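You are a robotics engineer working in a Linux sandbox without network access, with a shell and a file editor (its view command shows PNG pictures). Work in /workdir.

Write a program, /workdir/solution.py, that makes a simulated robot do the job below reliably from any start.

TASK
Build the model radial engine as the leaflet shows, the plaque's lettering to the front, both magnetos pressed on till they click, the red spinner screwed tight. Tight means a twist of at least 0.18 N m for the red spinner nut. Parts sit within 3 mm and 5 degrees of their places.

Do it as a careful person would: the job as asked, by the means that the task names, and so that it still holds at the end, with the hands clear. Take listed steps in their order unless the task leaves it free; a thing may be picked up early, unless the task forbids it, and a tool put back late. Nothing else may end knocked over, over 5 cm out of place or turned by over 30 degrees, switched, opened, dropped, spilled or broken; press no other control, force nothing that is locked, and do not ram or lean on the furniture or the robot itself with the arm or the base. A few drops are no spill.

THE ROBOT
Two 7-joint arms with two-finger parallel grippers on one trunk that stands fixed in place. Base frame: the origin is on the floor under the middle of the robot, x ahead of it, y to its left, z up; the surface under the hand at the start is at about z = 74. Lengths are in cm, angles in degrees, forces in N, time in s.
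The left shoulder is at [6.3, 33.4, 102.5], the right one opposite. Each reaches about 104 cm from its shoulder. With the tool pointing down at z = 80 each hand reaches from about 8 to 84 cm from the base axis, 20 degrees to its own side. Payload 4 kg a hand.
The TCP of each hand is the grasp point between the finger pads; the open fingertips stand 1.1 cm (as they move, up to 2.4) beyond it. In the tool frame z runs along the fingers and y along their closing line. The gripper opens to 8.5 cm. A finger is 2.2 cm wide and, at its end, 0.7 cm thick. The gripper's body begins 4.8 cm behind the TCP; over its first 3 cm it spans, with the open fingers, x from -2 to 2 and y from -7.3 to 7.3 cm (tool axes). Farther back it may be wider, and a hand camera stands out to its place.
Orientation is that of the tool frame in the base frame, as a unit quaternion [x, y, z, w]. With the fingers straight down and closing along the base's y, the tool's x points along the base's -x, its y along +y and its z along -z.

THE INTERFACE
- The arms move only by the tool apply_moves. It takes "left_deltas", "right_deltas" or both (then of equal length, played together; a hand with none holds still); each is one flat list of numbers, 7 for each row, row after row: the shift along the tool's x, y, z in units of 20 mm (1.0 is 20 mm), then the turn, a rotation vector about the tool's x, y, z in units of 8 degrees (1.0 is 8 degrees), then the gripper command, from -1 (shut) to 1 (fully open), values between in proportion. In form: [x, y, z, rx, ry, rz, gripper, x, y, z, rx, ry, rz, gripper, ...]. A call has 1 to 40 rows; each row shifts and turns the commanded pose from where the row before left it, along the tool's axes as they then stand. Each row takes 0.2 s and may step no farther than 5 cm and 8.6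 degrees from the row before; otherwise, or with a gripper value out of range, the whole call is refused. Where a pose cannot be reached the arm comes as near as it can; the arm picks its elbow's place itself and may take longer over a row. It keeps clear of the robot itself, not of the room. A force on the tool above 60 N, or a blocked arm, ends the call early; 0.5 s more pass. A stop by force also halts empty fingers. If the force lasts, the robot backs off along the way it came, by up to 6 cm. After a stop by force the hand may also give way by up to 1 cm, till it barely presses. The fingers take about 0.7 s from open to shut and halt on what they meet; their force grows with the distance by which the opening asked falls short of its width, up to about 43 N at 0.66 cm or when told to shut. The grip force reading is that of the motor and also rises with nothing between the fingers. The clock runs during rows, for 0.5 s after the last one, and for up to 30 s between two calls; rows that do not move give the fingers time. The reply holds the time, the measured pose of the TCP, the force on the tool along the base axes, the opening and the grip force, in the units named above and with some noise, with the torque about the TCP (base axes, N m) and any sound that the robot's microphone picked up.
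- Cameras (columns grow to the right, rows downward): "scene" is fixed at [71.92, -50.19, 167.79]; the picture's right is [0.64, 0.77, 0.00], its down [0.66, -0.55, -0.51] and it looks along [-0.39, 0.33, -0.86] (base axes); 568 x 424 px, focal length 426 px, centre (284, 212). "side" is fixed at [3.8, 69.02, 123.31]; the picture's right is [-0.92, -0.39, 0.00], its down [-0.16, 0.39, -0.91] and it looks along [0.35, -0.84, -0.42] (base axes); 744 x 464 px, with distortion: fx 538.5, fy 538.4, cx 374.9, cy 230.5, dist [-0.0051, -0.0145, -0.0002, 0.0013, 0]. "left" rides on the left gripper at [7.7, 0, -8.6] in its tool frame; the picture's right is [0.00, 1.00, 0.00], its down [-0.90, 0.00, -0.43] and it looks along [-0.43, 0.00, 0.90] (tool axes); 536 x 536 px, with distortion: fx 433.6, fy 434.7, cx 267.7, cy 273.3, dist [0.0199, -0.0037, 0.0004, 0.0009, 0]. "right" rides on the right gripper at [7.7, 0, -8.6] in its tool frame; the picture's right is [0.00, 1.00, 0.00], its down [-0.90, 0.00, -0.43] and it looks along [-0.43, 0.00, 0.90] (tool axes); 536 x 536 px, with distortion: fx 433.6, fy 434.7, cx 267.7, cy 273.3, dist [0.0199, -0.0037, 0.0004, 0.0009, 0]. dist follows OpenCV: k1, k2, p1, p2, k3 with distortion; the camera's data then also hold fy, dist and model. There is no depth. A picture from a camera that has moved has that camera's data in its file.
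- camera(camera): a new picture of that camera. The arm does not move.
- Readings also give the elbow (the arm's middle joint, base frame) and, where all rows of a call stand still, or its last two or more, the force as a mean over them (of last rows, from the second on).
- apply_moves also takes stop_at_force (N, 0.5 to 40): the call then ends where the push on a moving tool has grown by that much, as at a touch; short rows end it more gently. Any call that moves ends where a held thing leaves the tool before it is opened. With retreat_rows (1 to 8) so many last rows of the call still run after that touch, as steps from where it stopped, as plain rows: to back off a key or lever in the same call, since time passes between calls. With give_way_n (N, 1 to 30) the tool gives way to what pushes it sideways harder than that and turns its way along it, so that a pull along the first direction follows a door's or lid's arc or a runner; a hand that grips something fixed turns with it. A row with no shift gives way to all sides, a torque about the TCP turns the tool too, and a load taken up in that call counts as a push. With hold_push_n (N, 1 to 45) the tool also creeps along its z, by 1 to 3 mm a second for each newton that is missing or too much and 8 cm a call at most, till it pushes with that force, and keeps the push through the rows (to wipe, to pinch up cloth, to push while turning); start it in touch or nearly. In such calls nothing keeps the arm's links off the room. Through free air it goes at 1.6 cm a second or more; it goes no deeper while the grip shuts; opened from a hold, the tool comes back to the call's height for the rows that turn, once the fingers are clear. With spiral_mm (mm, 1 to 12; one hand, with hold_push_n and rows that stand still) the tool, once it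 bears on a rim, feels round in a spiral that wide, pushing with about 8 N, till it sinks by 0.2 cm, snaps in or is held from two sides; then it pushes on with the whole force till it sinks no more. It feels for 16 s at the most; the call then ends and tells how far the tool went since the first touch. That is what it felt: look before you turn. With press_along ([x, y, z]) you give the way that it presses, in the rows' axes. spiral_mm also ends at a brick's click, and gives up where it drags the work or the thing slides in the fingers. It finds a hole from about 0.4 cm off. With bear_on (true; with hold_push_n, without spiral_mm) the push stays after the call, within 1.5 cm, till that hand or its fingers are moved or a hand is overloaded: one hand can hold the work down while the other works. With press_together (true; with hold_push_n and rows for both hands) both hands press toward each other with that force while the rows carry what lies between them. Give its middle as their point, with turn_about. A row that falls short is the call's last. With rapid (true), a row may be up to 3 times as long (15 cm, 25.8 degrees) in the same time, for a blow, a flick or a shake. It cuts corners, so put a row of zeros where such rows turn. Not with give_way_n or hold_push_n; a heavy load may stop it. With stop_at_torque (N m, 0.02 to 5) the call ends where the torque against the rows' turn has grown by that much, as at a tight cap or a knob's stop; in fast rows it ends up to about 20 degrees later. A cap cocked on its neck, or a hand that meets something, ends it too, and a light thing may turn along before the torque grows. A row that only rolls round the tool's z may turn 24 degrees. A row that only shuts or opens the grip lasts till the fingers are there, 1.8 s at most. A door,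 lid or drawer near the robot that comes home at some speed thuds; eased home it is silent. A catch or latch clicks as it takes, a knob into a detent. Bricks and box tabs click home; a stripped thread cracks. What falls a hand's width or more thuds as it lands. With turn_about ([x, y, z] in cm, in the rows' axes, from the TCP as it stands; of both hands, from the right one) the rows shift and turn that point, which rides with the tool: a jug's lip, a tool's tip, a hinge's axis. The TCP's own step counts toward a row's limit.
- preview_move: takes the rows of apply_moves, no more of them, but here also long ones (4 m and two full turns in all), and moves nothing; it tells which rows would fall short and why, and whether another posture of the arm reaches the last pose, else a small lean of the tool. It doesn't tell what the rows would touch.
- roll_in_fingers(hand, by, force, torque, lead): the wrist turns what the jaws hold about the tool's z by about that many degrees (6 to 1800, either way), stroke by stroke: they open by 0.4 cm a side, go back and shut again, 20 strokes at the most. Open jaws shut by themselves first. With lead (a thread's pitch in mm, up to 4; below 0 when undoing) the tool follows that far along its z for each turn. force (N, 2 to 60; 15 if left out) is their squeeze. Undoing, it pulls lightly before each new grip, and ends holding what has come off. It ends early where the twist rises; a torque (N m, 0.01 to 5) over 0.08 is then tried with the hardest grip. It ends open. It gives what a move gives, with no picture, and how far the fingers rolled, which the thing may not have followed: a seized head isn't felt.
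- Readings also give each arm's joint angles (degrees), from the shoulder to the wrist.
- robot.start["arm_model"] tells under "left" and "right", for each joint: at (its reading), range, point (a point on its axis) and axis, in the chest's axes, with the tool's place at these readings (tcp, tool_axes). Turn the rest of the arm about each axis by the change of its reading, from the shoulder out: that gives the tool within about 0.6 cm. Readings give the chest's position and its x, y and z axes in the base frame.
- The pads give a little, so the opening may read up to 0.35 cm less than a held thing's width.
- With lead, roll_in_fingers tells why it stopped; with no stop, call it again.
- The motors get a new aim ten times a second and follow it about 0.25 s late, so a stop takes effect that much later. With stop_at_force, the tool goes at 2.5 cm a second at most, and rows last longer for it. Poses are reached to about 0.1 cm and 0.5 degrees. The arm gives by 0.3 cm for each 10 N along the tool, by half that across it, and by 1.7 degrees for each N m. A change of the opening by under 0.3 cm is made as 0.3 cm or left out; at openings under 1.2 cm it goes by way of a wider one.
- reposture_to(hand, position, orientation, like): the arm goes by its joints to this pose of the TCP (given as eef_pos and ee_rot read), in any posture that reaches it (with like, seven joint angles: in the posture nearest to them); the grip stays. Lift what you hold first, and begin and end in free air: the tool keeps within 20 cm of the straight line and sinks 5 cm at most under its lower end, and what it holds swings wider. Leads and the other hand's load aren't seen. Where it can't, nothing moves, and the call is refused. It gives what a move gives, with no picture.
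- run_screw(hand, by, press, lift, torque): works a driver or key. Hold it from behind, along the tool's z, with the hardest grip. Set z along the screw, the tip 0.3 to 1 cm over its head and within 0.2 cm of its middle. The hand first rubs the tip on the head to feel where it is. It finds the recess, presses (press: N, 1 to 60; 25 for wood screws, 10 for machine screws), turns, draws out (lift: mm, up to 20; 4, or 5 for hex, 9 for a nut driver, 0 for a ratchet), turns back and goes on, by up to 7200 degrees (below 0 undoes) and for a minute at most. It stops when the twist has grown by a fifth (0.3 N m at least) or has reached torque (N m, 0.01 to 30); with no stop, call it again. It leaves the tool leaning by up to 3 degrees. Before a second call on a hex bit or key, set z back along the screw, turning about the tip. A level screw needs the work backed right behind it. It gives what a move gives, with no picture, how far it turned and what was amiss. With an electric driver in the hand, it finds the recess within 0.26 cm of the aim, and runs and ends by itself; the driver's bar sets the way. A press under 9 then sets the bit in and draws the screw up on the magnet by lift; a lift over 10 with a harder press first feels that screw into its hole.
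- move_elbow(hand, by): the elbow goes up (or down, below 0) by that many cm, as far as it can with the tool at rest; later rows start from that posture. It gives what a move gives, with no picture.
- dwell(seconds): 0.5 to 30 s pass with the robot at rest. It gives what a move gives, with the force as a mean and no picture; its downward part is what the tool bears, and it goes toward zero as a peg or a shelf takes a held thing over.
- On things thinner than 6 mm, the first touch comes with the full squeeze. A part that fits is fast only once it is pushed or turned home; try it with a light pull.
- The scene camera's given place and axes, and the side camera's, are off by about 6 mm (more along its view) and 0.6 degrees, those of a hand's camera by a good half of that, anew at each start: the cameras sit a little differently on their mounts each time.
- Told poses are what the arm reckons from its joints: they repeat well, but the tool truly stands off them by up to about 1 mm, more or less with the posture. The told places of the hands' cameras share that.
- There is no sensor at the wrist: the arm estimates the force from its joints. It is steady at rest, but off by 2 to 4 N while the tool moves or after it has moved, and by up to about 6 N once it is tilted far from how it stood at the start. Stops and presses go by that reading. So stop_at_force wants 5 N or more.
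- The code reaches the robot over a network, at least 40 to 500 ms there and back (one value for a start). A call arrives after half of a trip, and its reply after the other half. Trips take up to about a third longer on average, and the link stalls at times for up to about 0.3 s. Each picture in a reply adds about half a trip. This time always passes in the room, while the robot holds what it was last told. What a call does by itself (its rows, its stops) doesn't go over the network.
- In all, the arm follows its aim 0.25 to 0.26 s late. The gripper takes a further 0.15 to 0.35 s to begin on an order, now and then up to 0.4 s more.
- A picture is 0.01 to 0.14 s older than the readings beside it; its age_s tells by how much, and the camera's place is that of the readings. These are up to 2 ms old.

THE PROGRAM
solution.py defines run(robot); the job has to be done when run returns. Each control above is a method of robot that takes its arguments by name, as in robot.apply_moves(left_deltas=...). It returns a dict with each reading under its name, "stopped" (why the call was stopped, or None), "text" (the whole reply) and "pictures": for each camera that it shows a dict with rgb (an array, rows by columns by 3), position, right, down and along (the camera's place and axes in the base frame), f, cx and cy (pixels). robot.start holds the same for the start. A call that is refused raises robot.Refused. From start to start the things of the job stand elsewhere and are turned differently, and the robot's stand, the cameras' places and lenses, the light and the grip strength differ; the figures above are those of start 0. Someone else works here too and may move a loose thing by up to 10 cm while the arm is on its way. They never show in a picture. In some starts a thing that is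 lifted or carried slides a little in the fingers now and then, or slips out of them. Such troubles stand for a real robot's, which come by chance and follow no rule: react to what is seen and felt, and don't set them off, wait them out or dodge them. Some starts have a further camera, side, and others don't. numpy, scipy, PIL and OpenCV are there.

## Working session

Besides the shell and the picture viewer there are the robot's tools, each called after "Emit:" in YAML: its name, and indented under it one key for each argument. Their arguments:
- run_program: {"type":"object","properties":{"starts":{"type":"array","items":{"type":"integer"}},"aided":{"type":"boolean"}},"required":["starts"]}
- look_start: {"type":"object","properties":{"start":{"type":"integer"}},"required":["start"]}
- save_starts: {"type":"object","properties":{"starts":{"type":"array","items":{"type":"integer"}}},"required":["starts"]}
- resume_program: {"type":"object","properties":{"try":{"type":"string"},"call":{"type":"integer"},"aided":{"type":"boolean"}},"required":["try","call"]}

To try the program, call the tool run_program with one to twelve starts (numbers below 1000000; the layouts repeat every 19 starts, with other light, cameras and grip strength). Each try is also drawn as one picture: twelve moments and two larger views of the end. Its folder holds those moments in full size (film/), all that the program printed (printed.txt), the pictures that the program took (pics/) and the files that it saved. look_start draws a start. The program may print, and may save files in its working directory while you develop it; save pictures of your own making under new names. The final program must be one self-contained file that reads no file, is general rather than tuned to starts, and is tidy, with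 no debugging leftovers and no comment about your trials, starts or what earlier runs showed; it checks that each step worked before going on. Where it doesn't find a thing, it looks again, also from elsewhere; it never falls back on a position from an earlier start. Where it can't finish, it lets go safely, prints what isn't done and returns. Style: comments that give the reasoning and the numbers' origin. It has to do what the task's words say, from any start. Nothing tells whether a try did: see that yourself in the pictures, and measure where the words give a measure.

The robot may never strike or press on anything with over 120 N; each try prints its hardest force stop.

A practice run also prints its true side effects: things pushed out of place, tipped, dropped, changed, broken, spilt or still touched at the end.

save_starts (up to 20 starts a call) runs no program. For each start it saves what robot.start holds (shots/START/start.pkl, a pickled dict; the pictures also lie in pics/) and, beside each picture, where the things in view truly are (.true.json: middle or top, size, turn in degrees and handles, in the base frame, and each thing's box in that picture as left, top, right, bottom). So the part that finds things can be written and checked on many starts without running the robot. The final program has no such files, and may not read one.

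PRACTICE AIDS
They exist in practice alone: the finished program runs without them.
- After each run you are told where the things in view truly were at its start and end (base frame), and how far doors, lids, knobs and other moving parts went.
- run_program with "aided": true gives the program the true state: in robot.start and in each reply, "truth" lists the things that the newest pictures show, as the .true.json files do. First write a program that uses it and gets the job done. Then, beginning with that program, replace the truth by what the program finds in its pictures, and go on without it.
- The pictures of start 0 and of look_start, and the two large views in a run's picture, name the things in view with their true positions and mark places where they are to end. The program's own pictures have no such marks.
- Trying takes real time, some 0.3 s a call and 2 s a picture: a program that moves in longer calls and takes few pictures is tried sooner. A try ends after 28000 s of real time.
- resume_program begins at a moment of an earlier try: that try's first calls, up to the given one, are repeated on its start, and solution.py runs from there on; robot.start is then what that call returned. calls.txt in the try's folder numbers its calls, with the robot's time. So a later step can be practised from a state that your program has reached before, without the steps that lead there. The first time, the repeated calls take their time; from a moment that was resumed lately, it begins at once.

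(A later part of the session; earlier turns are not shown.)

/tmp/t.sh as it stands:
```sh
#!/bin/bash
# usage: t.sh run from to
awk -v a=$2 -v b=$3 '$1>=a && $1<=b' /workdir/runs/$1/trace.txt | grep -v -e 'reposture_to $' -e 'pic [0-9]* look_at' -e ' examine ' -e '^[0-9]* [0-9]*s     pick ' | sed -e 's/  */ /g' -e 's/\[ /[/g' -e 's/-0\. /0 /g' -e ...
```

```bash
cd /workdir; sed -n 1,260p src/p70_job.py
```

```text
# ---------------------------------------------------------------------------
# The job
# ---------------------------------------------------------------------------

# How far above its seat a part first meets the engine; the others meet it at the shaft's tip.
ENTRIES = {"plaque": 0.7, "cylinder": 2.6, "magneto": 0.9}
THREAD_PITCH = 1.25  # mm, that of the 8 mm shaft
TIGHT = 0.3  # N m: well over the 0.18 asked for, and under the 0.45 at which the pads slip on the spinner


PLAIN = 0.022  # the plaque's back varies by 0.01 of its brightness, its lettered face by 0.05 or more


def nudges(name):
    """Where to feel for an opening that a part has missed, in its seat's frame. Openings take it from 0.15 cm off."""
    if name == "cylinder":
        return np.array([(0, 0, 0)] * 2 + [(x, y, 0) for x, y in ((0.15, 0), (-0.15, 0), (0.3, 0), (-0.3, 0), (0, 0.25), (0, -0.25))])
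    step = 0.1 if name == "plaque" else 0.14
    return np.r_[np.zeros((2, 3)), step * flat(np.array([0, 180, 60, 240, 120, 300])), 2 * step * flat(np.arange(0, 360, 36))]


def levelled(name, T):
    """The same pose of a round part with its x level, and of a plain washer with its higher face as the top."""
    if name in ("thrust collar", "hub plate") and T[2, 2] < 0:
        T = T @ turn(X * 180)
    return T @ turn(UP * (bearing(T[2]) - 90)) if name in ROUND else T


def in_place(name, T, home):
    """Within the task's 3 mm and 5 degrees, less a little for the error of measuring."""
    return apart(T, home) < 0.27 and (angle(T[:3, 2], UP) if name in ROUND else norm(rotvec(inv(home) @ T))) < 4.2


def lettering(T, side, views):
    """How strongly one face of the plaque is patterned, in the view that sees it best; None if none does."""
    face = apply(T, grid([0.15 * side], span(-2, 2, 0.04), span(1.0, 2.2, 0.1))).reshape(101, -1, 3)
    facing, view = max(((unit(view.camera[:3, 3] - T[:3, 3]) @ T[:3, 0] * side, view) for view in views), key=lambda pair: pair[0])
    if facing < 0.2:
        return None
    grey = sample(view.tone, view.project(face)[0]).mean(-1)
    return np.std(grey / ndimage.uniform_filter1d(grey + 1, 15, axis=0))


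def follow_slide(part, view):
    """Correct the pose of a part that may have slid or swung between the pads."""
    T, middle, down = part.T, part.middle, -part.T[:3, 2]
    guesses = [shifted(T, down * slide) for slide in (0, 0.35, 0.7, -0.35)]
    guesses += [pose(UP * 1.8) @ turn(Y * a) @ pose(-UP * 1.8) @ T for a in (-22, -11, 11, 22)]
    found = best_fit(part.shape, guesses, [view], (0.1, 0.05, 0.25, 1, 5, 2), (9, 7, 5, 4, 3, 2, 2), held=True,
                     likely=lambda other: 1 - 0.1 * apart(other, T) - 0.004 * norm(rotvec(other @ inv(T))))
    if found.score < 0.8 * SURE:
        return
    # A picture places it to 0.2 mm across the line of sight, but only to 4 mm along it. So weigh
    # the picture against what is to be expected: that it stays within 0.5 mm, or slides down.
    moved, sight = apply(found.T, part.shape.middle) - middle, unit(middle - CAMERA[:3, 3])
    sunk = (moved - sight * (moved @ sight)) @ down > 0
    expected = 0.05 ** 2 * np.eye(3) + 0.25 ** 2 * np.outer(down, down) * sunk
    twist = rotvec(found.T @ inv(T))
    twist *= max(0, 1 - (5 / part.shape.radius / (norm(twist) + 1e-6)) ** 2)  # turns of under 1 mm at its rim are noise
    expected += np.radians(norm(twist)) ** 2 * np.eye(3)
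    moved = expected @ np.linalg.solve(expected + 0.02 ** 2 * np.eye(3) + 0.4 ** 2 * np.outer(sight, sight), moved)
    part.T = pose(middle + moved, rot(twist)) @ pose(-middle) @ T


class Job:
    def __init__(self, robot):
        self.robot = robot
        self.hands = [Hand(robot, side) for side in ("left", "right")]
        self.hand = self.hands[0]  # the one at work; the other is parked
        self.bench = None
        self.doing = None  # the plan for the part in the hand

    def use(self, hand):
        if hand is not self.hand:
            self.hand.park()
            self.hand = hand

    def nearest_hand(self, place):
        return min(self.hands, key=lambda hand: norm(hand.shoulder - place))

    # ----- Looking

    def look_at(self, place, distance, count=2):
        """Pictures from a quarter turn apart round a place, from farther off if the hand needs that for room."""
        hand, body = self.hand, np.r_[BODY, finger_points(8.5, 8.5)]
        twists = np.arange(count) * 90.0
        twists += np.clip(hand.sign * hand.joints[6] - twists.mean(), -145, 145 - twists[-1])
        twists = sorted(twists, reverse=bool(hand.sign * hand.joints[6] > twists.mean()))

        def tool(twist):
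            return hand.eased(viewpoint(place, distance, bearing(place - hand.shoulder) + 180 - twist))
        while min(self.bench.stand.distance(apply(tool(twist), body) + UP * up).min()
                  for twist in span(twists[0], twists[-1], 15) for up in (0, 4, 8)) < 1.5:
            distance += 2.5
        hand.travel(tool(twists[0]), gap=8.5)
        views = [self.picture()]
        for twist in twists[1:]:
            hand.go(tool(twist))
            views.append(self.picture())
        return views

    def picture(self):
        """A picture from the hand at work. What it carries is measured in it, and then masked."""
        view, part = self.hand.picture(), self.hand.carried
        if part:
            hull = apply(view.tool, part.hull)
            if part.name != "plaque" or hull[:, 2].min() > BENCH + 10:  # lower down, the groove's brass would be taken for it
                follow_slide(part, *self.bench.unobstructed([view], hull[:, 2].max()))
            view.mask(hull, 4)
        return view

    def sweep(self, hand):
        """Pictures from 43 cm up of the hand's half of the bench."""
        self.use(hand)
        views = []
        for x, y, slant in ((34, 39, 5), (60, 39, 22), (60, 12, 22), (34, 12, 5)):
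            target = np.array([x, y * hand.sign, BENCH + 1])
            yaw = bearing(target - hand.shoulder) + 30 * hand.sign
            hand.travel(hand.eased(viewpoint(target, 43 / np.cos(np.radians(slant)), yaw, slant)))
            views.append(self.picture())
        return views

    def find_stand(self, views=None):
        """Roughly, from these pictures or from new ones."""
        stand, hand = self.bench.stand, self.hand
        for attempt in range(4):
            if views is None and attempt < 3 and stand.T is not None:
                yaw = bearing(stand.T[:3, 3] - hand.shoulder) + hand.sign * (40 + 60 * attempt)
                hand.travel(hand.eased(viewpoint(stand.T[:3, 3] + flat(yaw) * 11 * bool(hand.carried), 48, yaw, 15)))
                views = [self.picture()]
            elif views is None:
                views = [view for other in ([hand] if hand.carried else self.hands) for view in self.sweep(other)]
                self.use(hand)
            fits, views = self.bench.find_big("stand", stand.shape, views, 1), None
            if fits and fits[0].score > SURE:
                stand.T = fits[0].T
                return
        raise Trouble("the stand is not to be seen")

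    def calibrate(self, hand):
        """Fit the stand and the camera's mount together to four pictures from all round."""
        self.use(hand)
        stand = self.bench.stand
        for _ in range(4):
            views, top = [], apply(stand.T, UP * 11)
            for around, slant, distance, aside in ((30, 30, 25, 4), (130, 15, 24, -4), (215, 0, 23, 4), (300, 25, 25, -4)):
                yaw = bearing(top - hand.shoulder) + hand.sign * around
                hand.travel(hand.eased(viewpoint(top + aside * flat(yaw + 90), distance, yaw, slant)))
                views.append(self.picture())
            hand.mount.error = np.eye(4)
            found = fit(STAND, stand.T, views, (1, 1, 0.03, 1e-3, 1e-3, 5), (14, 12, 10, 8, 8, 6, 6, 5, 4, 3, 3, 2, 2), calibrate=True)
            if min(fit(STAND, found.T, [view], FIXED, [2]).score for view in views) > SURE:
                stand.T = found.T
                return
            hand.mount.error = np.eye(4)
            self.find_stand()
        raise Trouble("the %s camera could not be calibrated" % hand.side)

    def survey(self):
        """Find the stand, calibrate both cameras on it, then find the boards and the parts."""
        left, right = self.hands
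        right.park()
        views = self.sweep(left) + self.sweep(right)
        for hand in self.hands:
            hand.mount.white = bench_colour([view for view in views if view.mount is hand.mount])
        self.bench = bench = Bench(front_edge(views))
        self.find_stand(views)
        self.calibrate(right)
        self.calibrate(left)
        for found in bench.find_big("board", SHAPES["board"], views, 3):
            if found.score > SURE and all(apart(found.T, board.T) > 20 for board in bench.boards):
                bench.boards.append(Thing("board", found.T))
        if not bench.boards:
            raise Trouble("the kit is not to be seen")
        for board in sorted(bench.boards, key=lambda board: board.T[1, 3]):
            self.use(self.nearest_hand(board.middle))
            views += self.look_at(board.middle, 33, 4)
        bench.find_missing(views, 2)
        bench.fixtures = [Thing("rails", thing.T, RAILS) for thing in bench.loose if thing.name == "plaque"]

    def look_around(self, place):
        """Look for missing parts within about 20 cm of a place."""
        self.use(self.nearest_hand(place))
        views = self.look_at(np.array([*place[:2], BENCH]), 36, 4)
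        self.bench.find_missing(views, 6)
        return views

    def hunt(self, name):
        """Look for a part over the boards and the stand, then all over the bench."""
        bench, views = self.bench, []
        for _ in range(3):
            if self.measure_stand([self.overview(bearing(bench.stand.T[:3, 3]))]):
                break
            self.find_stand()
        for area in [bench.stand, *bench.boards, None]:
            if area:
                views += self.look_around(area.T[:3, 3])
            else:
                bench.find_missing(views + [view for hand in self.hands for view in self.sweep(hand)], 20)
            if any(thing.name == name for thing in bench.loose):
                return
        raise Trouble("it is not to be seen")

    def lose(self, thing):
        self.bench.loose.remove(thing)
        self.bench.phantoms.append(thing.middle)
        raise Lost("it is no longer where it was", thing.middle)

    def examine(self, thing):
        """Measure a part and its neighbours from close by."""
        bench = self.bench
        hard_to_see = thing.name == "plaque" or norm((thing.T - bench.stand.T)[:2, 3]) < 12
        views = bench.unobstructed(self.look_at(thing.middle, 19, 4 if hard_to_see else 2), thing.hull[:, 2].max())
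        found = bench.identify(thing.name, apply(thing.T, CLUES[thing.name][1]), views, thing)
        if found.score < SURE:
            self.lose(thing)
        thing.T = levelled(thing.name, found.T)
        if thing.tilt < 14:
            upright = best_fit(thing.shape, [turned(thing.T, swing(thing.T[:3, 2], UP))], views, (1, 1, 0.3, 1e-3, 1e-3, 20))
            if upright.score > 0.93 * found.score:
                thing.T = upright.T
        if thing.name == "plaque":
            front, back = (lettering(thing.T, side, views) or PLAIN for side in (1, -1))
            thing.T = thing.T @ turn(UP * 180 * (back > front))
            for rails in bench.fixtures:
                rails.T = thing.T if apart(rails.T, thing.T) < 1 else rails.T
        for other in bench.loose:
            seeing = bench.seeing(other.middle, 2, views)
            if other is not thing and len(seeing) > 1:
                found = best_fit(other.shape, [other.T], seeing)
                if found.score > 1.3 * SURE:
                    other.T = found.T
        return views

    def overview(self, yaw):
        """A picture with the camera nearly over the shaft, in which the fingers hide little of the stand."""
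        place = self.bench.stand.T[:3, 3] + 4.5 * flat(yaw)
        self.hand.travel(self.hand.raised(pose(place, attitude(yaw))))
        return self.picture()

    def measure_stand(self, views):
        """Tells whether the stand is still about where it was."""
        stand = self.bench.stand

        def fitted(T):
            return fit(stand.shape, T, views, (1, 1, 0.02, 1e-3, 1e-3, 5), (12, 9, 6, 4, 3, 2, 2))
        found = fitted(stand.T)
        if found.score < 1.5 * SURE:
            found = max([found, *(fitted(shifted(stand.T, 1.2 * flat(a))) for a in range(0, 360, 45))], key=merit)
        if found.score > 1.25 * SURE:
            stand.T = found.T
        return found.score > 1.25 * SURE

    # ----- Handling

    def plan(self, things):
        """Fit one of the things; failing that, put one of them, or a thing that hems it in, somewhere handier."""
        bench, hands = self.bench, self.hands
```

```bash
cd /workdir; sed -n 261,520p src/p70_job.py; cat src/log.py; cat src/dev.py; cat /tmp/e.py
```

```text
        plans = itertools.chain(
            (plan_fitting(bench, hands, thing) for thing in things),
            (plan_setting_down(bench, hands, thing) for thing in things),
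            (plan_setting_down(bench, hands, other, thing) for thing in things for other in bench.loose
             if other is not thing and other.distance(thing.hull).min() < 3))
        return next(filter(None, plans), None)

    def pick(self, plan, views):
        hand, thing, self.doing = self.hand, plan.thing, plan

        def tool():
            return thing.T @ plan.spin @ inv(plan.held)
        hand.travel(shifted(tool(), UP * 3 + plan.aside), shifted(tool(), UP * 3), gap=opening(plan.width))
        # It may have been moved while the hand was on its way.
        view = self.bench.unobstructed([self.picture()], thing.hull[:, 2].max())[0]
        found = fit(thing.shape, thing.T, [view], (0.1, 0.1, 0.02, 1, 1, 2))
        if found.score < 0.6 * SURE * thing.shape.crispness and found.size > 25:
            self.lose(thing)
        thing.T = fit(thing.shape, thing.T, [view, view] + views, (0.1, 0.1, 0.005, 0.1, 0.1, 2)).T
        thing.tried.append(tool())
        if hand.feel(shifted(tool(), UP * 2.7), tool(), step=0.4) and apart(hand.T, tool()) > 0.25:
            raise Trouble("a finger landed on something")
        hand.command = -1.0
        hand.play(hand.still(4))
        if not -min(0.4, plan.width / 2) < hand.gap - plan.width < 0.18:
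            raise Trouble("the fingers shut to %.1f cm" % hand.gap)
        held = inv(hand.T) @ thing.T @ plan.spin
        held[1, 3] = plan.held[1, 3]  # the pads centre it
        self.bench.loose.remove(thing)
        hand.carried, hand.load = Thing(thing.name, held), hand.gap
        hand.go(shifted(hand.T, UP * 3), shifted(hand.T, UP * 3 + plan.aside), step=1)

    def let_go(self):
        hand = self.hand
        hand.open_to(opening(hand.gap))
        hand.go(shifted(hand.T, UP * 3), step=1)

    def set_down(self, goal):
        hand, part = self.hand, self.hand.carried
        hand.travel(shifted(goal, UP * 3) @ inv(part.T))
        self.picture()
        hand.feel(shifted(goal, UP) @ inv(part.T), shifted(goal, -UP * 0.1) @ inv(part.T), step=0.3)
        self.bench.loose.append(Thing(part.name, hand.T @ part.T))
        self.let_go()

    def bring(self):
        """Carry the part over the stand and measure that. Returns the part's goal in the stand's frame, and the picture."""
        bench, part = self.bench, self.hand.carried
        for _ in range(4):
            goal = inv(bench.stand.T) @ self.doing.goal
            view = self.overview(yaw_and_lean(self.doing.goal @ inv(part.T))[0])
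            if self.measure_stand([view]):
                self.doing = self.doing._replace(goal=bench.stand.T @ goal)
                return goal, view
            self.find_stand()
            plan = redirect(bench, self.doing, seat_goals(bench, part.name))
            if not plan:
                raise Trouble("the stand has been moved, and this grip no longer suits it")
            self.doing = plan
        raise Trouble("the stand cannot be measured")

    def insert(self):
        """Lower the carried part onto its seat, feeling for the opening. Returns its goal in the stand's frame."""
        hand, part, stand = self.hand, self.hand.carried, self.bench.stand
        entry = ENTRIES.get(part.name, SHAFT_TOP - self.doing.seat[2, 3])

        def tool(height, twist=0):
            return stand.T @ goal @ pose(nudge + UP * height, rot(UP * twist)) @ inv(part.T)

        def height():
            return (hand.T @ part.T - stand.T @ goal)[2, 3]

        def lower(rim, aside=0.0):
            """Slowly past this height, so that a miss is a light touch. Returns the height reached."""
            hand.feel(tool(height()) @ pose(Y * aside), tool(rim + 0.45) @ pose(Y * aside))
            hand.feel(tool(max(rim - 0.8, -0.1)) @ pose(Y * aside), step=0.07, force=TOUCH - 1)
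            return height()

        def gone_in():
            if part.name == "spinner":  # it sinks just 0.28 cm before its thread bears, so compare with a sure miss
                rim = lower(entry, 0.5)
                hand.go(shifted(hand.T, UP))
                return lower(rim) < rim - 0.15
            rim = entry - 1.5 * (part.name == "front cover")  # which is hollow that deep
            if lower(rim) < rim - 0.3 and part.name == "cylinder":
                self.picture()  # caught on the rim, it may swing in the fingers before the arm feels it
            return height() < rim - 0.3 and angle((hand.T @ part.T)[:3, 2], UP) < 6

        def came_to_rest():
            for twist in (0, 2.5, -2.5, 5, -5, 8, -8):
                if twist:  # the cover's holes have missed the studs
                    hand.go(tool(height() + 0.2), tool(height() + 0.2, twist))
                if height() > 0.6:
                    hand.feel(tool(0.5, twist), step=0.25)
                touched = hand.feel(tool(-0.7, twist), step=0.1)
                if height() < 0.7 or part.name != "front cover":  # a part that binds slides home once it is let go
                    return touched
            raise Trouble("it does not go over the studs")
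        misses = 0
        for nudge in nudges(part.name):
            if misses % 4 == 0:
                goal, overview = self.bring()
                hand.travel(tool(entry + 1.2))
            self.measure_stand([self.picture(), overview])
            if angle(part.T[:3, 2], self.doing.held[:3, 2]) > 9:
                raise Trouble("it has swung in the fingers")
            if not gone_in():
                misses += 1
            elif part.name in ("magneto", "spinner") or came_to_rest():
                return goal
            else:
                misses = 0  # nothing bears it: the stand has been moved
            hand.go(shifted(hand.T, UP * max(1.2, entry + 0.6 - height())), step=1)
        raise Trouble("it does not go in")

    def press_home(self):
        """A magneto snaps onto its stud at about 10 N; push fits take up to 24 N."""
        for force in (12, 24):
            self.hand.feel(shifted(self.hand.T, -UP * 1.5), step=0.1, force=force)
            if "snap" in self.hand.heard:
                return
        raise Trouble("it does not click")

    def screw(self, seat):
        """Run the spinner down its thread until the wrist feels the full twist, and see that it is home."""
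        hand, shape, home = self.hand, self.hand.carried.shape, self.bench.stand.T @ seat
        above = (hand.T @ hand.carried.T - home)[2, 3]
        grip, torque, tight = shifted(hand.T, -UP * above), TIGHT, False
        hand.carried = None
        for _ in range(10):
            way = -1 if tight else 1  # tight before it is home, it has gone on askew: back it off
            reply = hand.read(self.robot.roll_in_fingers(hand=hand.side, by=240 + 600 * way, force=15, lead=way * THREAD_PITCH, torque=torque))
            hand.command, tight = hand.gap / 4.25 - 1, way > 0 and "rose to the torque" in reply["text"]
            guesses = [shifted(home, UP * z) for z in (above, max(above - 0.29 * way, 0))]
            above = (best_fit(shape, guesses, [self.picture()], (0.02, 0.02, 0.5, 0.01, 0.01, 0.01), (4, 3, 2, 2)).T - home)[2, 3]
            if above < 0.25 and tight:
                hand.go(shifted(hand.T, UP * 4), step=1)
                return
            if above < 0.05:
                torque = 0.8 * TIGHT  # weak fingers may slip before they feel the full twist
            hand.go(shifted(grip, UP * above))
        raise Trouble("it does not come tight")

    def fit_on(self):
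        hand, name = self.hand, self.hand.carried.name
        hand.heard = ""
        goal = self.insert()
        if name == "magneto":
            self.press_home()
        if name == "spinner":
            self.screw(goal)
        else:
            self.let_go()
            self.check_seated(name, goal)
        self.bench.fill(name, self.doing.seat)

    def check_seated(self, name, seat):
        """A glance from where the hand is; if that leaves a doubt, a proper look from three sides."""
        bench = self.bench
        part = Thing(name, bench.stand.T @ seat)
        top = part.hull[:, 2].max()
        if name != "plaque":  # which the hand sees only edge-on
            found = best_fit(part.shape, [part.T], bench.unobstructed([self.picture()], top), (0.3, 0.3, 1e-3, 0.5, 0.5, 5))
            if found.score > SURE and in_place(name, found.T, part.T):
                return
        views = self.look_at(part.middle, 20, 3)
        self.measure_stand(views)
        home = bench.stand.T @ seat
        guesses = [shifted(home, UP * z) for z in span(0, 3, 0.4)] + [turned(home, UP * a) for a in (-12, -6, 6, 12)]
        found = best_fit(part.shape, guesses, bench.unobstructed(views, top), (0.5, 0.5, 1, 5, 5, 20))
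        if found.score > 0.5 * SURE and in_place(name, found.T, home):
            return
        if found.score < SURE:
            raise Lost("it has fallen off", part.middle)
        bench.loose.append(Thing(name, found.T))
        raise Trouble("it is not down on its seat")

    def step(self, name):
        """One move toward fitting a part of this kind."""
        bench = self.bench
        things = sorted((thing for thing in bench.loose[::-1] if thing.name == name), key=lambda thing: thing.tilt // 40)
        if not things:
            return self.hunt(name)
        plan = self.plan(things)
        thing = plan.thing if plan else things[0]
        self.use(plan.hand if plan else self.nearest_hand(thing.middle))
        views = self.examine(thing)
        plan = self.plan([thing] if thing.name == name else things)
        if not plan:
            raise Trouble("no way to grip it")
        if plan.hand is self.hand and plan.thing is thing:
            self.pick(plan, views)
            self.set_down(plan.goal) if plan.seat is None else self.fit_on()

    def recover(self):
        """Get the hand clear and empty: what it still holds is set down on a free spot."""
        hand, bench = self.hand, self.bench
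        if not hand.carried:
            hand.open_to(opening(hand.gap))
        hand.feel(hand.raised(hand.T), force=20)
        if hand.carried:
            thing = self.doing.thing
            goals = spot_goals(bench, thing, free_spots(bench, self.hands, thing), rests([0]))
            plan = redirect(bench, self.doing._replace(held=hand.carried.T), goals) or redirect(bench, self.doing, goals)
            self.set_down(plan.goal if plan else thing.T @ self.doing.spin)

    def fit_one(self, name):
        """Step on, and mend what goes wrong, until one more part of this kind is on its seat."""
        empty, troubles, trouble = len(self.bench.seats[name]), collections.Counter(), None
        for _ in range(16):
            try:
                if trouble:
                    self.recover()
                if isinstance(trouble, Lost):
                    self.look_around(trouble.place)
                trouble = None
                self.step(name)
            except Trouble as new:
                print("%s: %s" % (name, new))
                trouble = new
                troubles[str(new)] += 1
            if len(self.bench.seats[name]) < empty:
                return
            if troubles["it is not to be seen"] > 1 or troubles["no way to grip it"] > 3:
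                break
        raise Trouble("the %s could not be fitted" % name)

    def build(self):
        self.survey()
        for name, seats in SEATS.items():
            for _ in seats:
                self.fit_one(name)


def run(robot):
    job = Job(robot)
    try:
        job.build()
        print("The engine is built.")
    except (Trouble, robot.Refused) as trouble:
        seats = job.bench.seats if job.bench else SEATS
        print("Stopped: %s. Not fitted: %s." % (trouble, ", ".join("%d %s" % (len(seats[n]), n) for n in seats if seats[n])))
        with contextlib.suppress(Trouble, robot.Refused):
            job.recover()
    with contextlib.suppress(Trouble, robot.Refused):
        job.hand.park()


# ======== development logging (not part of the final program) ========
import json, pickle, time, os, sys, traceback
np.set_printoptions(precision=2, suppress=True, linewidth=200)
NAMES={'engine cylinder':'cylinder','brass plaque':'plaque','wooden propeller':'propeller'}
def d6(A,B):
    D=inv(A)@B; return np.r_[D[:3,3],rotvec(D)]
class Spy:
    def __init__(s,robot): s.r=robot; s.start=robot.start; s.Refused=robot.Refused; s.n=0; s.t=0; s.truth=None; s.f=open('trace.txt','w'); s.t0=time.time(); s.wait=0; s.pics=[]; s.by=collections.Counter()
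    def say(s,*a): print('%d %.0fs'%(s.n,s.t),*a,file=s.f,flush=True)
    def __getattr__(s,name):
        def call(**k):
            t0=time.time()
            try: r=getattr(s.r,name)(**k)
            except s.Refused as e: s.say('REFUSED',name,e); raise
            s.wait+=time.time()-t0; s.by[name]+=round(time.time()-t0,1)
            s.n+=1; s.t=r.get('time_s',s.t); s.truth=r.get('truth') or s.truth
            x=' | '.join(l for l in r['text'].split('\n') if l and not 'allow a turn' in l and not l.startswith(('left_','right_','chest','time_s','truth')))
            if name!='camera' and (x or name!='apply_moves'): s.say('  <',name,x.replace('; the commanded pose now lies on the row\'s line, as far along as the tool got','').replace('the force on the tool changed by as much as was asked','force')[:260])
            return r
        return call
def watch(spy,job):
    G=globals(); say=spy.say
    def wrapfit(name):
        f=G[name]
        def g(shape,T,views,*a,**k):
            r=f(shape,T,views,*a,**k); who=sys._getframe(1).f_code.co_name
            if who in ('follow_slide','fitted','pick','check_seated','screw','calibrate','examine','seated') and not (who=='examine' and not a):
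                T0=T if name=='fit' else T[0]
                say('   ',who,'%.2f/%d'%(r.score,r.size),np.r_[(r.T-T0)[:3,3],rotvec(r.T@inv(T0))] if who=='follow_slide' else d6(T0,r.T))
            return r
        G[name]=g
    wrapfit('fit'); wrapfit('best_fit')
    def after(cls,name,fn,before=None):
        f=getattr(cls,name)
        def g(self,*a,**k):
            if before: before(self,*a)
            r=f(self,*a,**k)
            if fn: fn(self,r,*a)
            return r
        setattr(cls,name,g)
    def pic(h,v):
        who=[sys._getframe(i).f_code.co_name for i in (3,4)]
        spy.pics.append(dict(n=spy.n,tag=who[0]+'/'+who[1],side=h.side,T=h.T.tolist(),gap=h.gap,truth=spy.truth,carried=h.carried and (h.carried.name,h.carried.T.tolist()),
            stand=job.bench.stand.T.tolist() if job.bench and job.bench.stand.T is not None else None)); json.dump(spy.pics,open('log.json','w'))
        say('  pic',len(spy.pics)-1,who[0])
    after(Hand,'picture',pic)
    def feel(h,r,*p):
        who=sys._getframe(2).f_code.co_name
        if r or who!='travel': say('    feel',who,r,'left',(h.T-p[-1])[:3,3],'F',h.force,'gap',h.gap)
    after(Hand,'feel',feel)
    def trav(h,r,*p):
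        if apart(h.T,p[-1])>.3 or norm(rotvec(inv(h.T)@p[-1]))>1.5: say('SHORT travel',d6(p[-1],h.T),h.joints)
    after(Hand,'travel',trav)
    def th(t): return '%s %s tilt %d'%(t.name,t.middle,t.tilt)
    def plan(j,p,things):
        if not p: return say('NO PLAN',[th(t) for t in things])
        a=p.thing.T@p.spin@inv(p.held); b=p.goal@inv(p.held)
        say(' plan',th(p.thing),'%s c%.1f w%.1f lean %d>%d'%(p.hand.side,p.cost,p.width,np.sign(a[2,0])*angle(a[:3,2],-UP),np.sign(b[2,0])*angle(b[:3,2],-UP)),'held',p.held[:3,3],'aside' if norm(p.aside) else '',
            'RELAY '+th(Thing(p.thing.name,p.goal)) if p.seat is None else 'seat %s'%p.seat[:2,3])
    after(Job,'plan',plan)
    def ident(b,r,name,place,views,but=None):
        if but: say('    identify %.2f/%d'%(r.score,r.size),apply(r.T,but.shape.middle)-but.middle,'tilt %d'%angle(r.T[:3,2],UP),'h %.2f'%b.height(but.shape,r.T))
    after(Bench,'identify',ident)
    def miss(b,r,*a): say(' found',' ; '.join(n+' '+' '.join('%.2f'%f.score for f in sorted(v,key=merit,reverse=True)[:len(b.seats[n])+1]) for n,v in b.debug.items() if v))
    after(Bench,'find_missing',miss)
    after(Bench,'find_big',lambda b,r,name,*a:say(' big',name,['%.2f %s'%(f.score,f.T[:2,3]) for f in r]))
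    after(Job,'calibrate',lambda j,r,h:say(' mount',h.side,d6(np.eye(4),h.mount.error),j.bench.stand.T[:3,3]))
    f=G['lettering']; G['lettering']=lambda *a:(say('    lettering',f(*a)),f(*a))[1]
    fs=G['follow_slide']
    def slide(part,view):
        T,m=part.T,part.middle; fs(part,view); say('      slid',part.middle-m,rotvec(part.T@inv(T)))
    G['follow_slide']=slide
    def save(j,name):
        b=j.bench; say('STEP',name,'real %d wait %d'%(time.time()-spy.t0,spy.wait))
        pickle.dump(dict(n=spy.n,front=b.front,stand=b.stand.T,boards=[t.T for t in b.boards],fix=[t.T for t in b.fixtures],loose=[(t.name,t.T) for t in b.loose],
            seats={n:[i for i,s in enumerate(SEATS[n]) if any(s is x for x in v)] for n,v in b.seats.items()},hand=j.hands.index(j.hand),
            mounts=[(h.mount.error,h.mount.offsets,h.mount.white,h.command) for h in j.hands]),open('state_%d.pkl'%spy.n,'wb'))
    after(Job,'step',None,save)
def restore(job,st):
    job.bench=b=Bench(st['front']); b.stand.T=st['stand']; b.boards=[Thing('board',T) for T in st['boards']]; b.fixtures=[Thing('rails',T,RAILS) for T in st['fix']]
    b.loose=[Thing(*t) for t in st['loose']]; job.hand=job.hands[st['hand']]
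    for h,m in zip(job.hands,st['mounts']): h.mount.error,h.mount.offsets,h.mount.white,h.command=m
    for n in SEATS:
        for i,s in enumerate(SEATS[n]):
            if i not in st['seats'][n]: b.fill(n,s)
RESUME=None
_run=run
def run(robot):
    spy=Spy(robot); init=Job.__init__
    def start(job,r):
        init(job,r); watch(spy,job)
        if RESUME:
            st=pickle.loads(RESUME); restore(job,st); spy.n=st['n']; job.survey=lambda:None
    Job.__init__=start
    import builtins
    globals()['print']=lambda *a,**k:(builtins.print(*a,**k) if k else (builtins.print(spy.n,*a),spy.say('PRINT',*a)))
    try: _run(spy)
    except Exception: print(traceback.format_exc()[-900:])
    spy.say('END real %d wait %d'%(time.time()-spy.t0,spy.wait),{k:int(v) for k,v in spy.by.items()},len(spy.pics))
import glob,json,sys,time,pickle,os
sys.path.insert(0,'/workdir/src')
from util import load,sheet,tri,onz
for _f in sorted(glob.glob('/workdir/src/p[0-9]*.py')): exec(compile(open(_f).read(),_f,'exec'))
from scipy.optimize import least_squares
np.set_printoptions(precision=3,suppress=True,linewidth=170)
def draw(view,shape,T,zoom=4,half=None,dots=True):
    rows=shape.contours(apply(inv(T),view.camera[:3,3])); _,uv,_,n,w=view.trace(rows,T)
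    c=(uv.min(0)+uv.max(0))/2; h=half or int(np.ptp(uv,axis=0).max()/2+12)
    if zoom>20: zoom=zoom/(2*h)
    M=np.array([[zoom,0,(h-c[0])*zoom],[0,zoom,(h-c[1])*zoom]],float); S=int(round(2*h*zoom))
    im=cv2.warpAffine(view.rgb,M,(S,S),flags=cv2.INTER_CUBIC)
    if dots:
      for p,ww in zip(uv@M[:,:2].T+M[:,2],w):
        if ww>0: cv2.circle(im,tuple((p*8).round().astype(int)),5,(0,255,0),-1,cv2.LINE_8,3)
    return im
def ortho(view,T,xs,ys,res=.02):
    x=np.arange(*xs,res); y=np.arange(*ys,res)[::-1]
    P=np.stack([*np.meshgrid(x,y),np.zeros((len(y),len(x)))],-1)
    uv=view.project(apply(T,P))[0].astype(np.float32)
    return cv2.remap(view.rgb,uv[...,0],uv[...,1],cv2.INTER_CUBIC)
def ticks(im,xs,ys,res,step=.5):
    im=im.copy()
    for x in np.arange(np.ceil(xs[0]/step)*step,xs[1],step):
        for y in np.arange(np.ceil(ys[0]/step)*step,ys[1],step):
            p=(int(round((x-xs[0])/res)),int(round(im.shape[0]-1-(y-ys[0])/res)))
            cv2.circle(im,p,2 if abs(x)+abs(y)<1e-6 else 1,(255,0,0) if abs(x-round(x))+abs(y-round(y))<1e-6 else (0,255,0),-1)
    return im
def loadrun(d):
    L=json.load(open(d+'/log.json')); F=[f for f in sorted(glob.glob(d+'/pics/*.png'),key=lambda f:int(f.split('/')[-1].split('_')[0])) if '/000_' not in f]
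    M={'left':Mount(),'right':Mount()}
    class Lazy(dict):
        def __missing__(l,k): l['view']=View(load(l['file']),M[l['side']],np.array(l['T']),l['gap']); return l['view']
    return [Lazy(l,file=f) for l,f in zip(L,F[-len(L):])],M
def tune(build,par,free,items,rounds=4,slack=FREE,calibrate=False,reaches=(3,2,2)):
    """items: list of [T,views]; joint GN on shape params with poses (and mounts) marginalised"""
    for it in range(rounds):
        sh=build(**par); dS=[build(**{**par,k:par[k]+1e-4}) for k in free]
        H=np.eye(len(free))*20; g=np.zeros(len(free)); sc=[]
        for item in items:
            item[0],s,_=fit(sh,item[0],item[1],slack,reaches,calibrate=calibrate); sc.append(s); T=item[0]
            Js,os_,ws=[],[],[]
            for v in item[1]:
                eye=apply(inv(T),v.camera[:3,3]); rows=sh.outlines(eye); vis=(rows[:,6]>0)&sh.unhidden(rows[:,:3],eye); rows=rows[vis]
                P,uv,local,n,w=v.trace(rows,T); o,worth=v.nearest_edges(uv,n,reaches[0] if it<rounds-2 else 2)
                ic=np.c_[n,-(n*local[:,:2]/local[:,2:]).sum(1)]*v.focal[0]/local[:,2:]; iw=ic@v.camera[:3,:3].T
                Jp=np.stack([(np.clip((d[vis,:3]-rows[:,:3])/1e-4,-3,3)@T[:3,:3].T*iw).sum(1) if len(d)==len(vis) else 0*o for d in (d.outlines(eye) for d in dS)],1)
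                Js.append(np.c_[Jp,iw,np.radians(np.cross(P-T[:3,3],iw)),-ic,-np.radians(np.cross(local,ic))]); os_.append(o); ws.append(w*worth/(1+(o/(2 if it<rounds-2 else 1))**2)**2)
            J=np.concatenate(Js);o=np.concatenate(os_);w=np.concatenate(ws);k=len(free)
            A=(J.T*w)@J+np.diag(np.r_[np.zeros(k),np.array([*slack,*((.35,)*6 if calibrate else (1e-5,)*6)],float)**-2]); b=(J.T*w)@o
            H+=A[:k,:k]-A[:k,k:]@np.linalg.solve(A[k:,k:],A[k:,:k]); g+=b[:k]-A[:k,k:]@np.linalg.solve(A[k:,k:],b[k:])
        d=np.linalg.solve(H,g)
        for k_,x in zip(free,d): par[k_]=round(float(par[k_]+x),3)
    print(np.round(sc,2),par)
    return par
NAMES={'engine cylinder':'cylinder','brass plaque':'plaque','wooden propeller':'propeller'}
def truepose(t):
    n=NAMES.get(t['name'],t['name']); c=np.array(t['centre'],float)
    if n=='engine stand': return n,pose([*(c-2.4*flat(t['yaw']-90))[:2],74],rot(UP*(t['yaw']-90)))
    if n=='cylinder': return n,pose(c,rot(UP*t['yaw']))@pose([-2.98,0,-.15])
    return n,pose([*c[:2],t['foot_top_z'][0]],rot(UP*(t['yaw']-90)))
def calibrated(d):
    L,M=loadrun(d); S={}
    for side in M:
        ls=[l for l in L if l['tag']=='stand' and l['side']==side]
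        if not ls: continue
        S[side]=fit(STAND,truepose(ls[-1]['truth'][0])[1],[l['view'] for l in ls],(1,1,.03,.001,.001,5),(14,12,10,8,8,6,6,5,4,3,3,2,2),calibrate=True)
        sv=[l['view'] for l in L if l['tag']=='survey' and l['side']==side]
        if sv: M[side].white=bench_colour(sv)
    return L,M,S
DATA=sorted(glob.glob('/workdir/runs/00[67]_*'))

os.system('rm -f /workdir/v/a.png')
def d6(A,B):
    D=inv(A)@B; return np.r_[D[:3,3],rotvec(D)]
import inspect,re
def params(f): return {k:p.default for k,p in inspect.signature(f).parameters.items() if p.default is not inspect._empty}
def freeze(f,par):
    p='/workdir/src/p20_parts.py'; s=open(p).read()
    s=re.sub(r'def %s\(.*\):'%f.__name__,'def %s(%s):'%(f.__name__,', '.join('%s=%s'%kv for kv in par.items())),s); open(p,'w').write(s)
def sub(p,a,b):
    p='/workdir/src/'+p; p=glob.glob(p+'*')[0]; s=open(p).read(); assert s.count(a)==1,(p,a,s.count(a)); open(p,'w').write(s.replace(a,b))
def loadstate(d,n=None):
    L,M=loadrun(d); fs=sorted(glob.glob(d+'/state_*.pkl'),key=lambda f:int(f.split('_')[-1][:-4])); st=pickle.load(open(fs[0] if n is None else [f for f in fs if int(f.split('_')[-1][:-4])<=n][-1],'rb'))
    class R: start=pickle.load(open('/workdir/shots/0/start.pkl','rb'))
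    R.start.setdefault('text',''); job=Job(R)
    for h in job.hands: h.mount=M[h.side]
    src=open('/workdir/src/log.py').read(); exec(src[src.index('def restore'):src.index('RESUME=None')],globals()); restore(job,st)
    return L,job
import glob
def sub(p,a,b):
    p='/workdir/src/'+p; p=glob.glob(p+'*')[0]; s=open(p).read(); assert s.count(a)==1,(p,a,s.count(a)); open(p,'w').write(s.replace(a,b))
def between(p,a,b,new):
    p='/workdir/src/'+p; p=glob.glob(p+'*')[0]; s=open(p).read(); i=s.index(a); j=s.index(b,i) if b else len(s); open(p,'w').write(s[:i]+new+s[j:])
```

```bash
cd /workdir; cp -r src /tmp/src_018; for n in 42 43 44 45 46 47; do echo == $n; tail -1 runs/018_start$n/trace.txt | cut -c1-200; grep PRINT runs/018_start$n/trace.txt | cut -c1-140; done
```

```text
== 42
232 571s END real 804 wait 667 {'apply_moves': 478, 'reposture_to': 54, 'camera': 135} 84
102 283s PRINT plaque: it is not down on its seat
114 316s PRINT plaque: it is no longer where it was
177 452s PRINT plaque: it is not to be seen
229 561s PRINT plaque: it is not to be seen
229 561s PRINT Stopped: the plaque could not be fitted. Not fitted: 1 plaque, 7 cylinder, 1 cam gear, 1 front cover, 2 magneto, 1 nose case,
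== 43
589 1593s END real 1951 wait 1677 {'apply_moves': 1323, 'camera': 251, 'reposture_to': 101} 178
144 384s PRINT cylinder: it slipped out of the fingers
279 744s PRINT cylinder: a finger landed on something
315 866s PRINT cylinder: it slipped out of the fingers
416 1158s PRINT cylinder: it slipped out of the fingers
479 1303s PRINT cylinder: it is not to be seen
522 1418s PRINT cylinder: it is no longer where it was
586 1578s PRINT cylinder: it is not to be seen
586 1578s PRINT Stopped: the cylinder could not be fitted. Not fitted: 1 cylinder, 1 cam gear, 1 front cover, 2 magneto, 1 nose case, 1 thru
== 44
620 1692s END real 2188 wait 1862 {'apply_moves': 1463, 'reposture_to': 106, 'camera': 292} 200
140 372s PRINT cylinder: it has fallen off
242 647s PRINT cylinder: it has swung in the fingers
262 715s PRINT cylinder: it slipped out of the fingers
433 1224s PRINT cylinder: it is no longer where it was
496 1379s PRINT cylinder: it is not to be seen
553 1522s PRINT cylinder: it is no longer where it was
617 1678s PRINT cylinder: it is not to be seen
617 1678s PRINT Stopped: the cylinder could not be fitted. Not fitted: 1 cylinder, 1 cam gear, 1 front cover, 2 magneto, 1 nose case, 1 thru
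== 45
227 508s END real 753 wait 620 {'apply_moves': 471, 'reposture_to': 32, 'camera': 116} 81
107 265s PRINT plaque: it has fallen off
171 396s PRINT plaque: it is not to be seen
224 499s PRINT plaque: it is not to be seen
224 499s PRINT Stopped: the plaque could not be fitted. Not fitted: 1 plaque, 7 cylinder, 1 cam gear, 1 front cover, 2 magneto, 1 nose case,
== 46
709 2310s END real 3090 wait 2894 {'apply_moves': 1998, 'reposture_to': 104, 'camera': 316, 'roll_in_fingers': 475} 188
114 310s PRINT plaque: it has swung in the fingers
182 530s PRINT plaque: it has swung in the fingers
707 2302s PRINT The engine is built.
== 47
85 183s END real 227 wait 214 {'apply_moves': 152, 'reposture_to': 21, 'camera': 40} 28
82 175s PRINT Stopped: the right camera could not be calibrated. Not fitted: 1 plaque, 7 cylinder, 1 cam gear, 1 front cover, 2 magneto, 1 n
```

```bash
cd /workdir; /tmp/t.sh 018_start42 0 116 170
```

```text
4 pic 0 sweep
6 pic 1 sweep
8 pic 2 sweep
10 pic 3 sweep
13 pic 4 sweep
15 pic 5 sweep
17 pic 6 sweep
19 pic 7 sweep
19 big stand ['0.46 [46.94 -12.28]', '0.09 [78.99 -14.94]']
22 pic 8 calibrate
25 pic 9 calibrate
28 pic 10 calibrate
31 pic 11 calibrate
31 calibrate 0.70/2350 [-0.07 0.25 0.05 0 0 -0.05]
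31 mount right [-0.14 -0.11 -0.61 -0.21 0.49 0.21] [46.81 -12.06 74.04]
35 pic 12 calibrate
38 pic 13 calibrate
41 pic 14 calibrate
45 pic 15 calibrate
45 calibrate 0.67/2357 [-0.04 0.08 0.12 0 0 -0.01]
45 mount left [0.12 0.09 -1.01 -0.17 -0.07 -0.04] [46.75 -11.99 74.16]
45 big board ['0.70 [54.71 -37.05]', '0.66 [54.69 13.94]']
66 found propeller 0.97 ; front cover 0.77 ; spinner 0.75 ; cylinder 0.54 0.50 0.50 0.49 0.49 0.46 0.47 0.10 ; magneto 0.64 0.63 ; cam gear 0.50 ; plaque 0.56 0.10 ; thru
66 STEP plaque real 306 wait 188
66 plan plaque [62.54 9.47 76.35] tilt 0 left c1.1 w5.6 lean 5>6 held [-0.18 0 2.87] seat [10.08 0 ]
76 identify 0.46/434 [-0.01 0.04 0.04] tilt 1 h 0.10
76 lettering 0.047591858
76 lettering 0.012582437
76 plan plaque [62.56 9.49 76.39] tilt 0 left c1.1 w5.6 lean 5>6 held [-0.18 0 2.87] seat [10.08 0 ]
81 pic 28 pick
82 feel pick False left [-0.02 -0.01 -0.03] F [-0.7 0.4 2.7] gap 6.44
87 pic 29 overview
87 follow_slide 0.42/59 [-0.11 0 0.11 0.08 -5.11 -0.06]
87 slid [0.01 0 0.13] [0.07 -4.61 -0.05]
87 fitted 0.76/540 [-0.01 0 -0.01 0 0 -0.01]
90 pic 30 insert
90 fitted 0.70/732 [0 0 0 0 0 0.]
91 feel lower False left [0.06 0.01 -0.01] F [0.3 -0.4 0.7] gap 5.6
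92 feel lower False left [-0.02 -0.02 0.09] F [0.1 -0.1 1.7] gap 5.6
93 < stopped in row 6 (left hand): force
93 feel came_to_rest True left [-0.02 -0.03 0.64] F [0.2 -0.6 0.6] gap 5.6
102 fitted 0.54/1096 [-0.02 -0.01 0.05 0 0 -0.03]
102 check_seated 0.32/332 [-0.03 0.13 0.01 2.48 3.57 0.61]
102 PRINT plaque: it is not down on its seat
104 feel recover False left [0. 0.05 0.02] F [0.1 0.8 -0.4] gap 8.48
104 STEP plaque real 444 wait 324
104 plan plaque [56.45 -9.15 77.51] tilt 4 right c0.5 w5.6 lean -4>0 held [0. 0 2.88] seat [10.08 0 ]
114 identify 0.00/435 [0.21 -0.14 -0.4 ] tilt 4 h -0.13
114 PRINT plaque: it is no longer where it was
116 feel recover False left [0.01 0 -0.06] F [0.6 -0.3 -1.3] gap 8.52
```

```bash
cd /workdir; /tmp/t.sh 018_start45 19 108 150 | grep -v ' pic '; echo; /tmp/t.sh 018_start47 19 90 150 | grep -v ' pic '
```

```text
19 big stand ['0.64 [54.64 -8.96]', '0.08 [79.1 -14.56]']
32 calibrate 0.68/2344 [0.19 -0.18 0.04 0 0 -0.42]
32 mount right [0.2 -0.21 0.31 0.07 -0.03 0.53] [54.42 -8.8 74.06]
46 calibrate 0.70/2345 [-0.01 -0.01 -0.09 0 0 0.15]
46 mount left [0.15 -0.19 -0.01 0.09 -0.03 0.19] [54.44 -8.8 73.97]
46 big board ['0.63 [49.71 19.05]', '0.60 [49.49 -31.6 ]']
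67 found propeller 0.77 ; front cover 0.74 ; spinner 0.68 ; cylinder 0.54 0.50 0.50 0.48 0.47 0.48 0.39 0.14 ; magneto 0.63 0.59 ; cam gear 0.49 ; pla
67 STEP plaque real 295 wait 178
67 plan plaque [57.36 14.64 76.17] tilt 12 left c1.0 w5.6 lean -6>6 held [-0.18 0 2.87] seat [10.08 0 ]
77 identify 0.47/438 [0.19 -0.11 -0.03] tilt 0 h -0.13
77 lettering 0.07711436
77 lettering 0.018510535
77 plan plaque [57.57 14.53 76.14] tilt 0 left c1.1 w5.6 lean 5>6 held [-0.18 0 2.87] seat [10.08 0 ]
83 feel pick False left [0.02 0.05 0.02] F [1. 0.3 1.2] gap 6.45
87 follow_slide 0.46/59 [-0.11 0 0.08 -0.14 -5.34 0.31]
87 slid [0.01 0 0.1 ] [-0.13 -4.86 0.28]
87 fitted 0.75/527 [0 -0.01 -0.02 0 0 -0.03]
91 fitted 0.65/728 [0 0 0.04 0 0 0.01]
92 feel lower False left [-0.02 0 -0.01] F [1.4 0.9 1.9] gap 5.61
93 < stopped in row 16 (left hand): force
93 feel lower True left [-0.02 -0.02 0.51] F [1.6 0.8 0.9] gap 5.61
95 fitted 0.62/700 [-0.03 0 0.04 0 0 -0.02]
96 feel lower False left [0 0.01 0.02] F [2.7 1.4 1.5] gap 5.61
97 feel lower False left [-0.01 0.02 -0.08] F [-1.1 1.7 3.1] gap 5.61
98 < stopped in row 6 (left hand): force
98 feel came_to_rest True left [-0.01 0.01 0.51] F [1.2 1.4 2.2] gap 5.61
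107 fitted 0.49/879 [-0.03 0.02 0 0 0 -0.04]
107 check_seated 0.23/323 [-0.02 0.01 -0.09 1.09 1.46 5.21]
107 PRINT plaque: it has fallen off

20 big stand ['0.60 [63.93 -3.5 ]']
33 calibrate 0.32/2314 [-0.47 -0.19 -0.02 0 0 -0.79]
35 big stand ['0.56 [63.75 -3.49]', '0.09 [89.67 -14.9 ]', '0.06 [87.93 0.99]']
48 calibrate 0.30/2316 [-0.45 -0.21 0.05 0 0. -1.61]
51 big stand ['0.57 [63.77 -3.54]', '0.09 [89.77 -14.92]', '0.06 [87.16 2.66]']
64 calibrate 0.30/2317 [-0.43 -0.27 0.04 0 0. -1.59]
66 big stand ['0.55 [63.77 -3.52]', '0.08 [86.43 -14.54]', '0.06 [87.21 2.66]']
79 calibrate 0.30/2328 [-0.44 -0.25 0.03 0 0 -1.53]
82 big stand ['0.56 [63.77 -3.51]', '0.08 [86.47 -14.54]', '0.06 [87.97 0.41]']
82 PRINT Stopped: the right camera could not be calibrated. Not fitted: 1 plaque, 7 cylinder, 1 cam gear, 1 front cover, 2 magneto, 1 nose case, 1 thr
84 feel recover False left [0. 0 0.] F [-0.1 1.9 1.8] gap 8.51
85 END real 227 wait 214 {'apply_moves': 152, 'reposture_to': 21, 'camera': 40} 28
```

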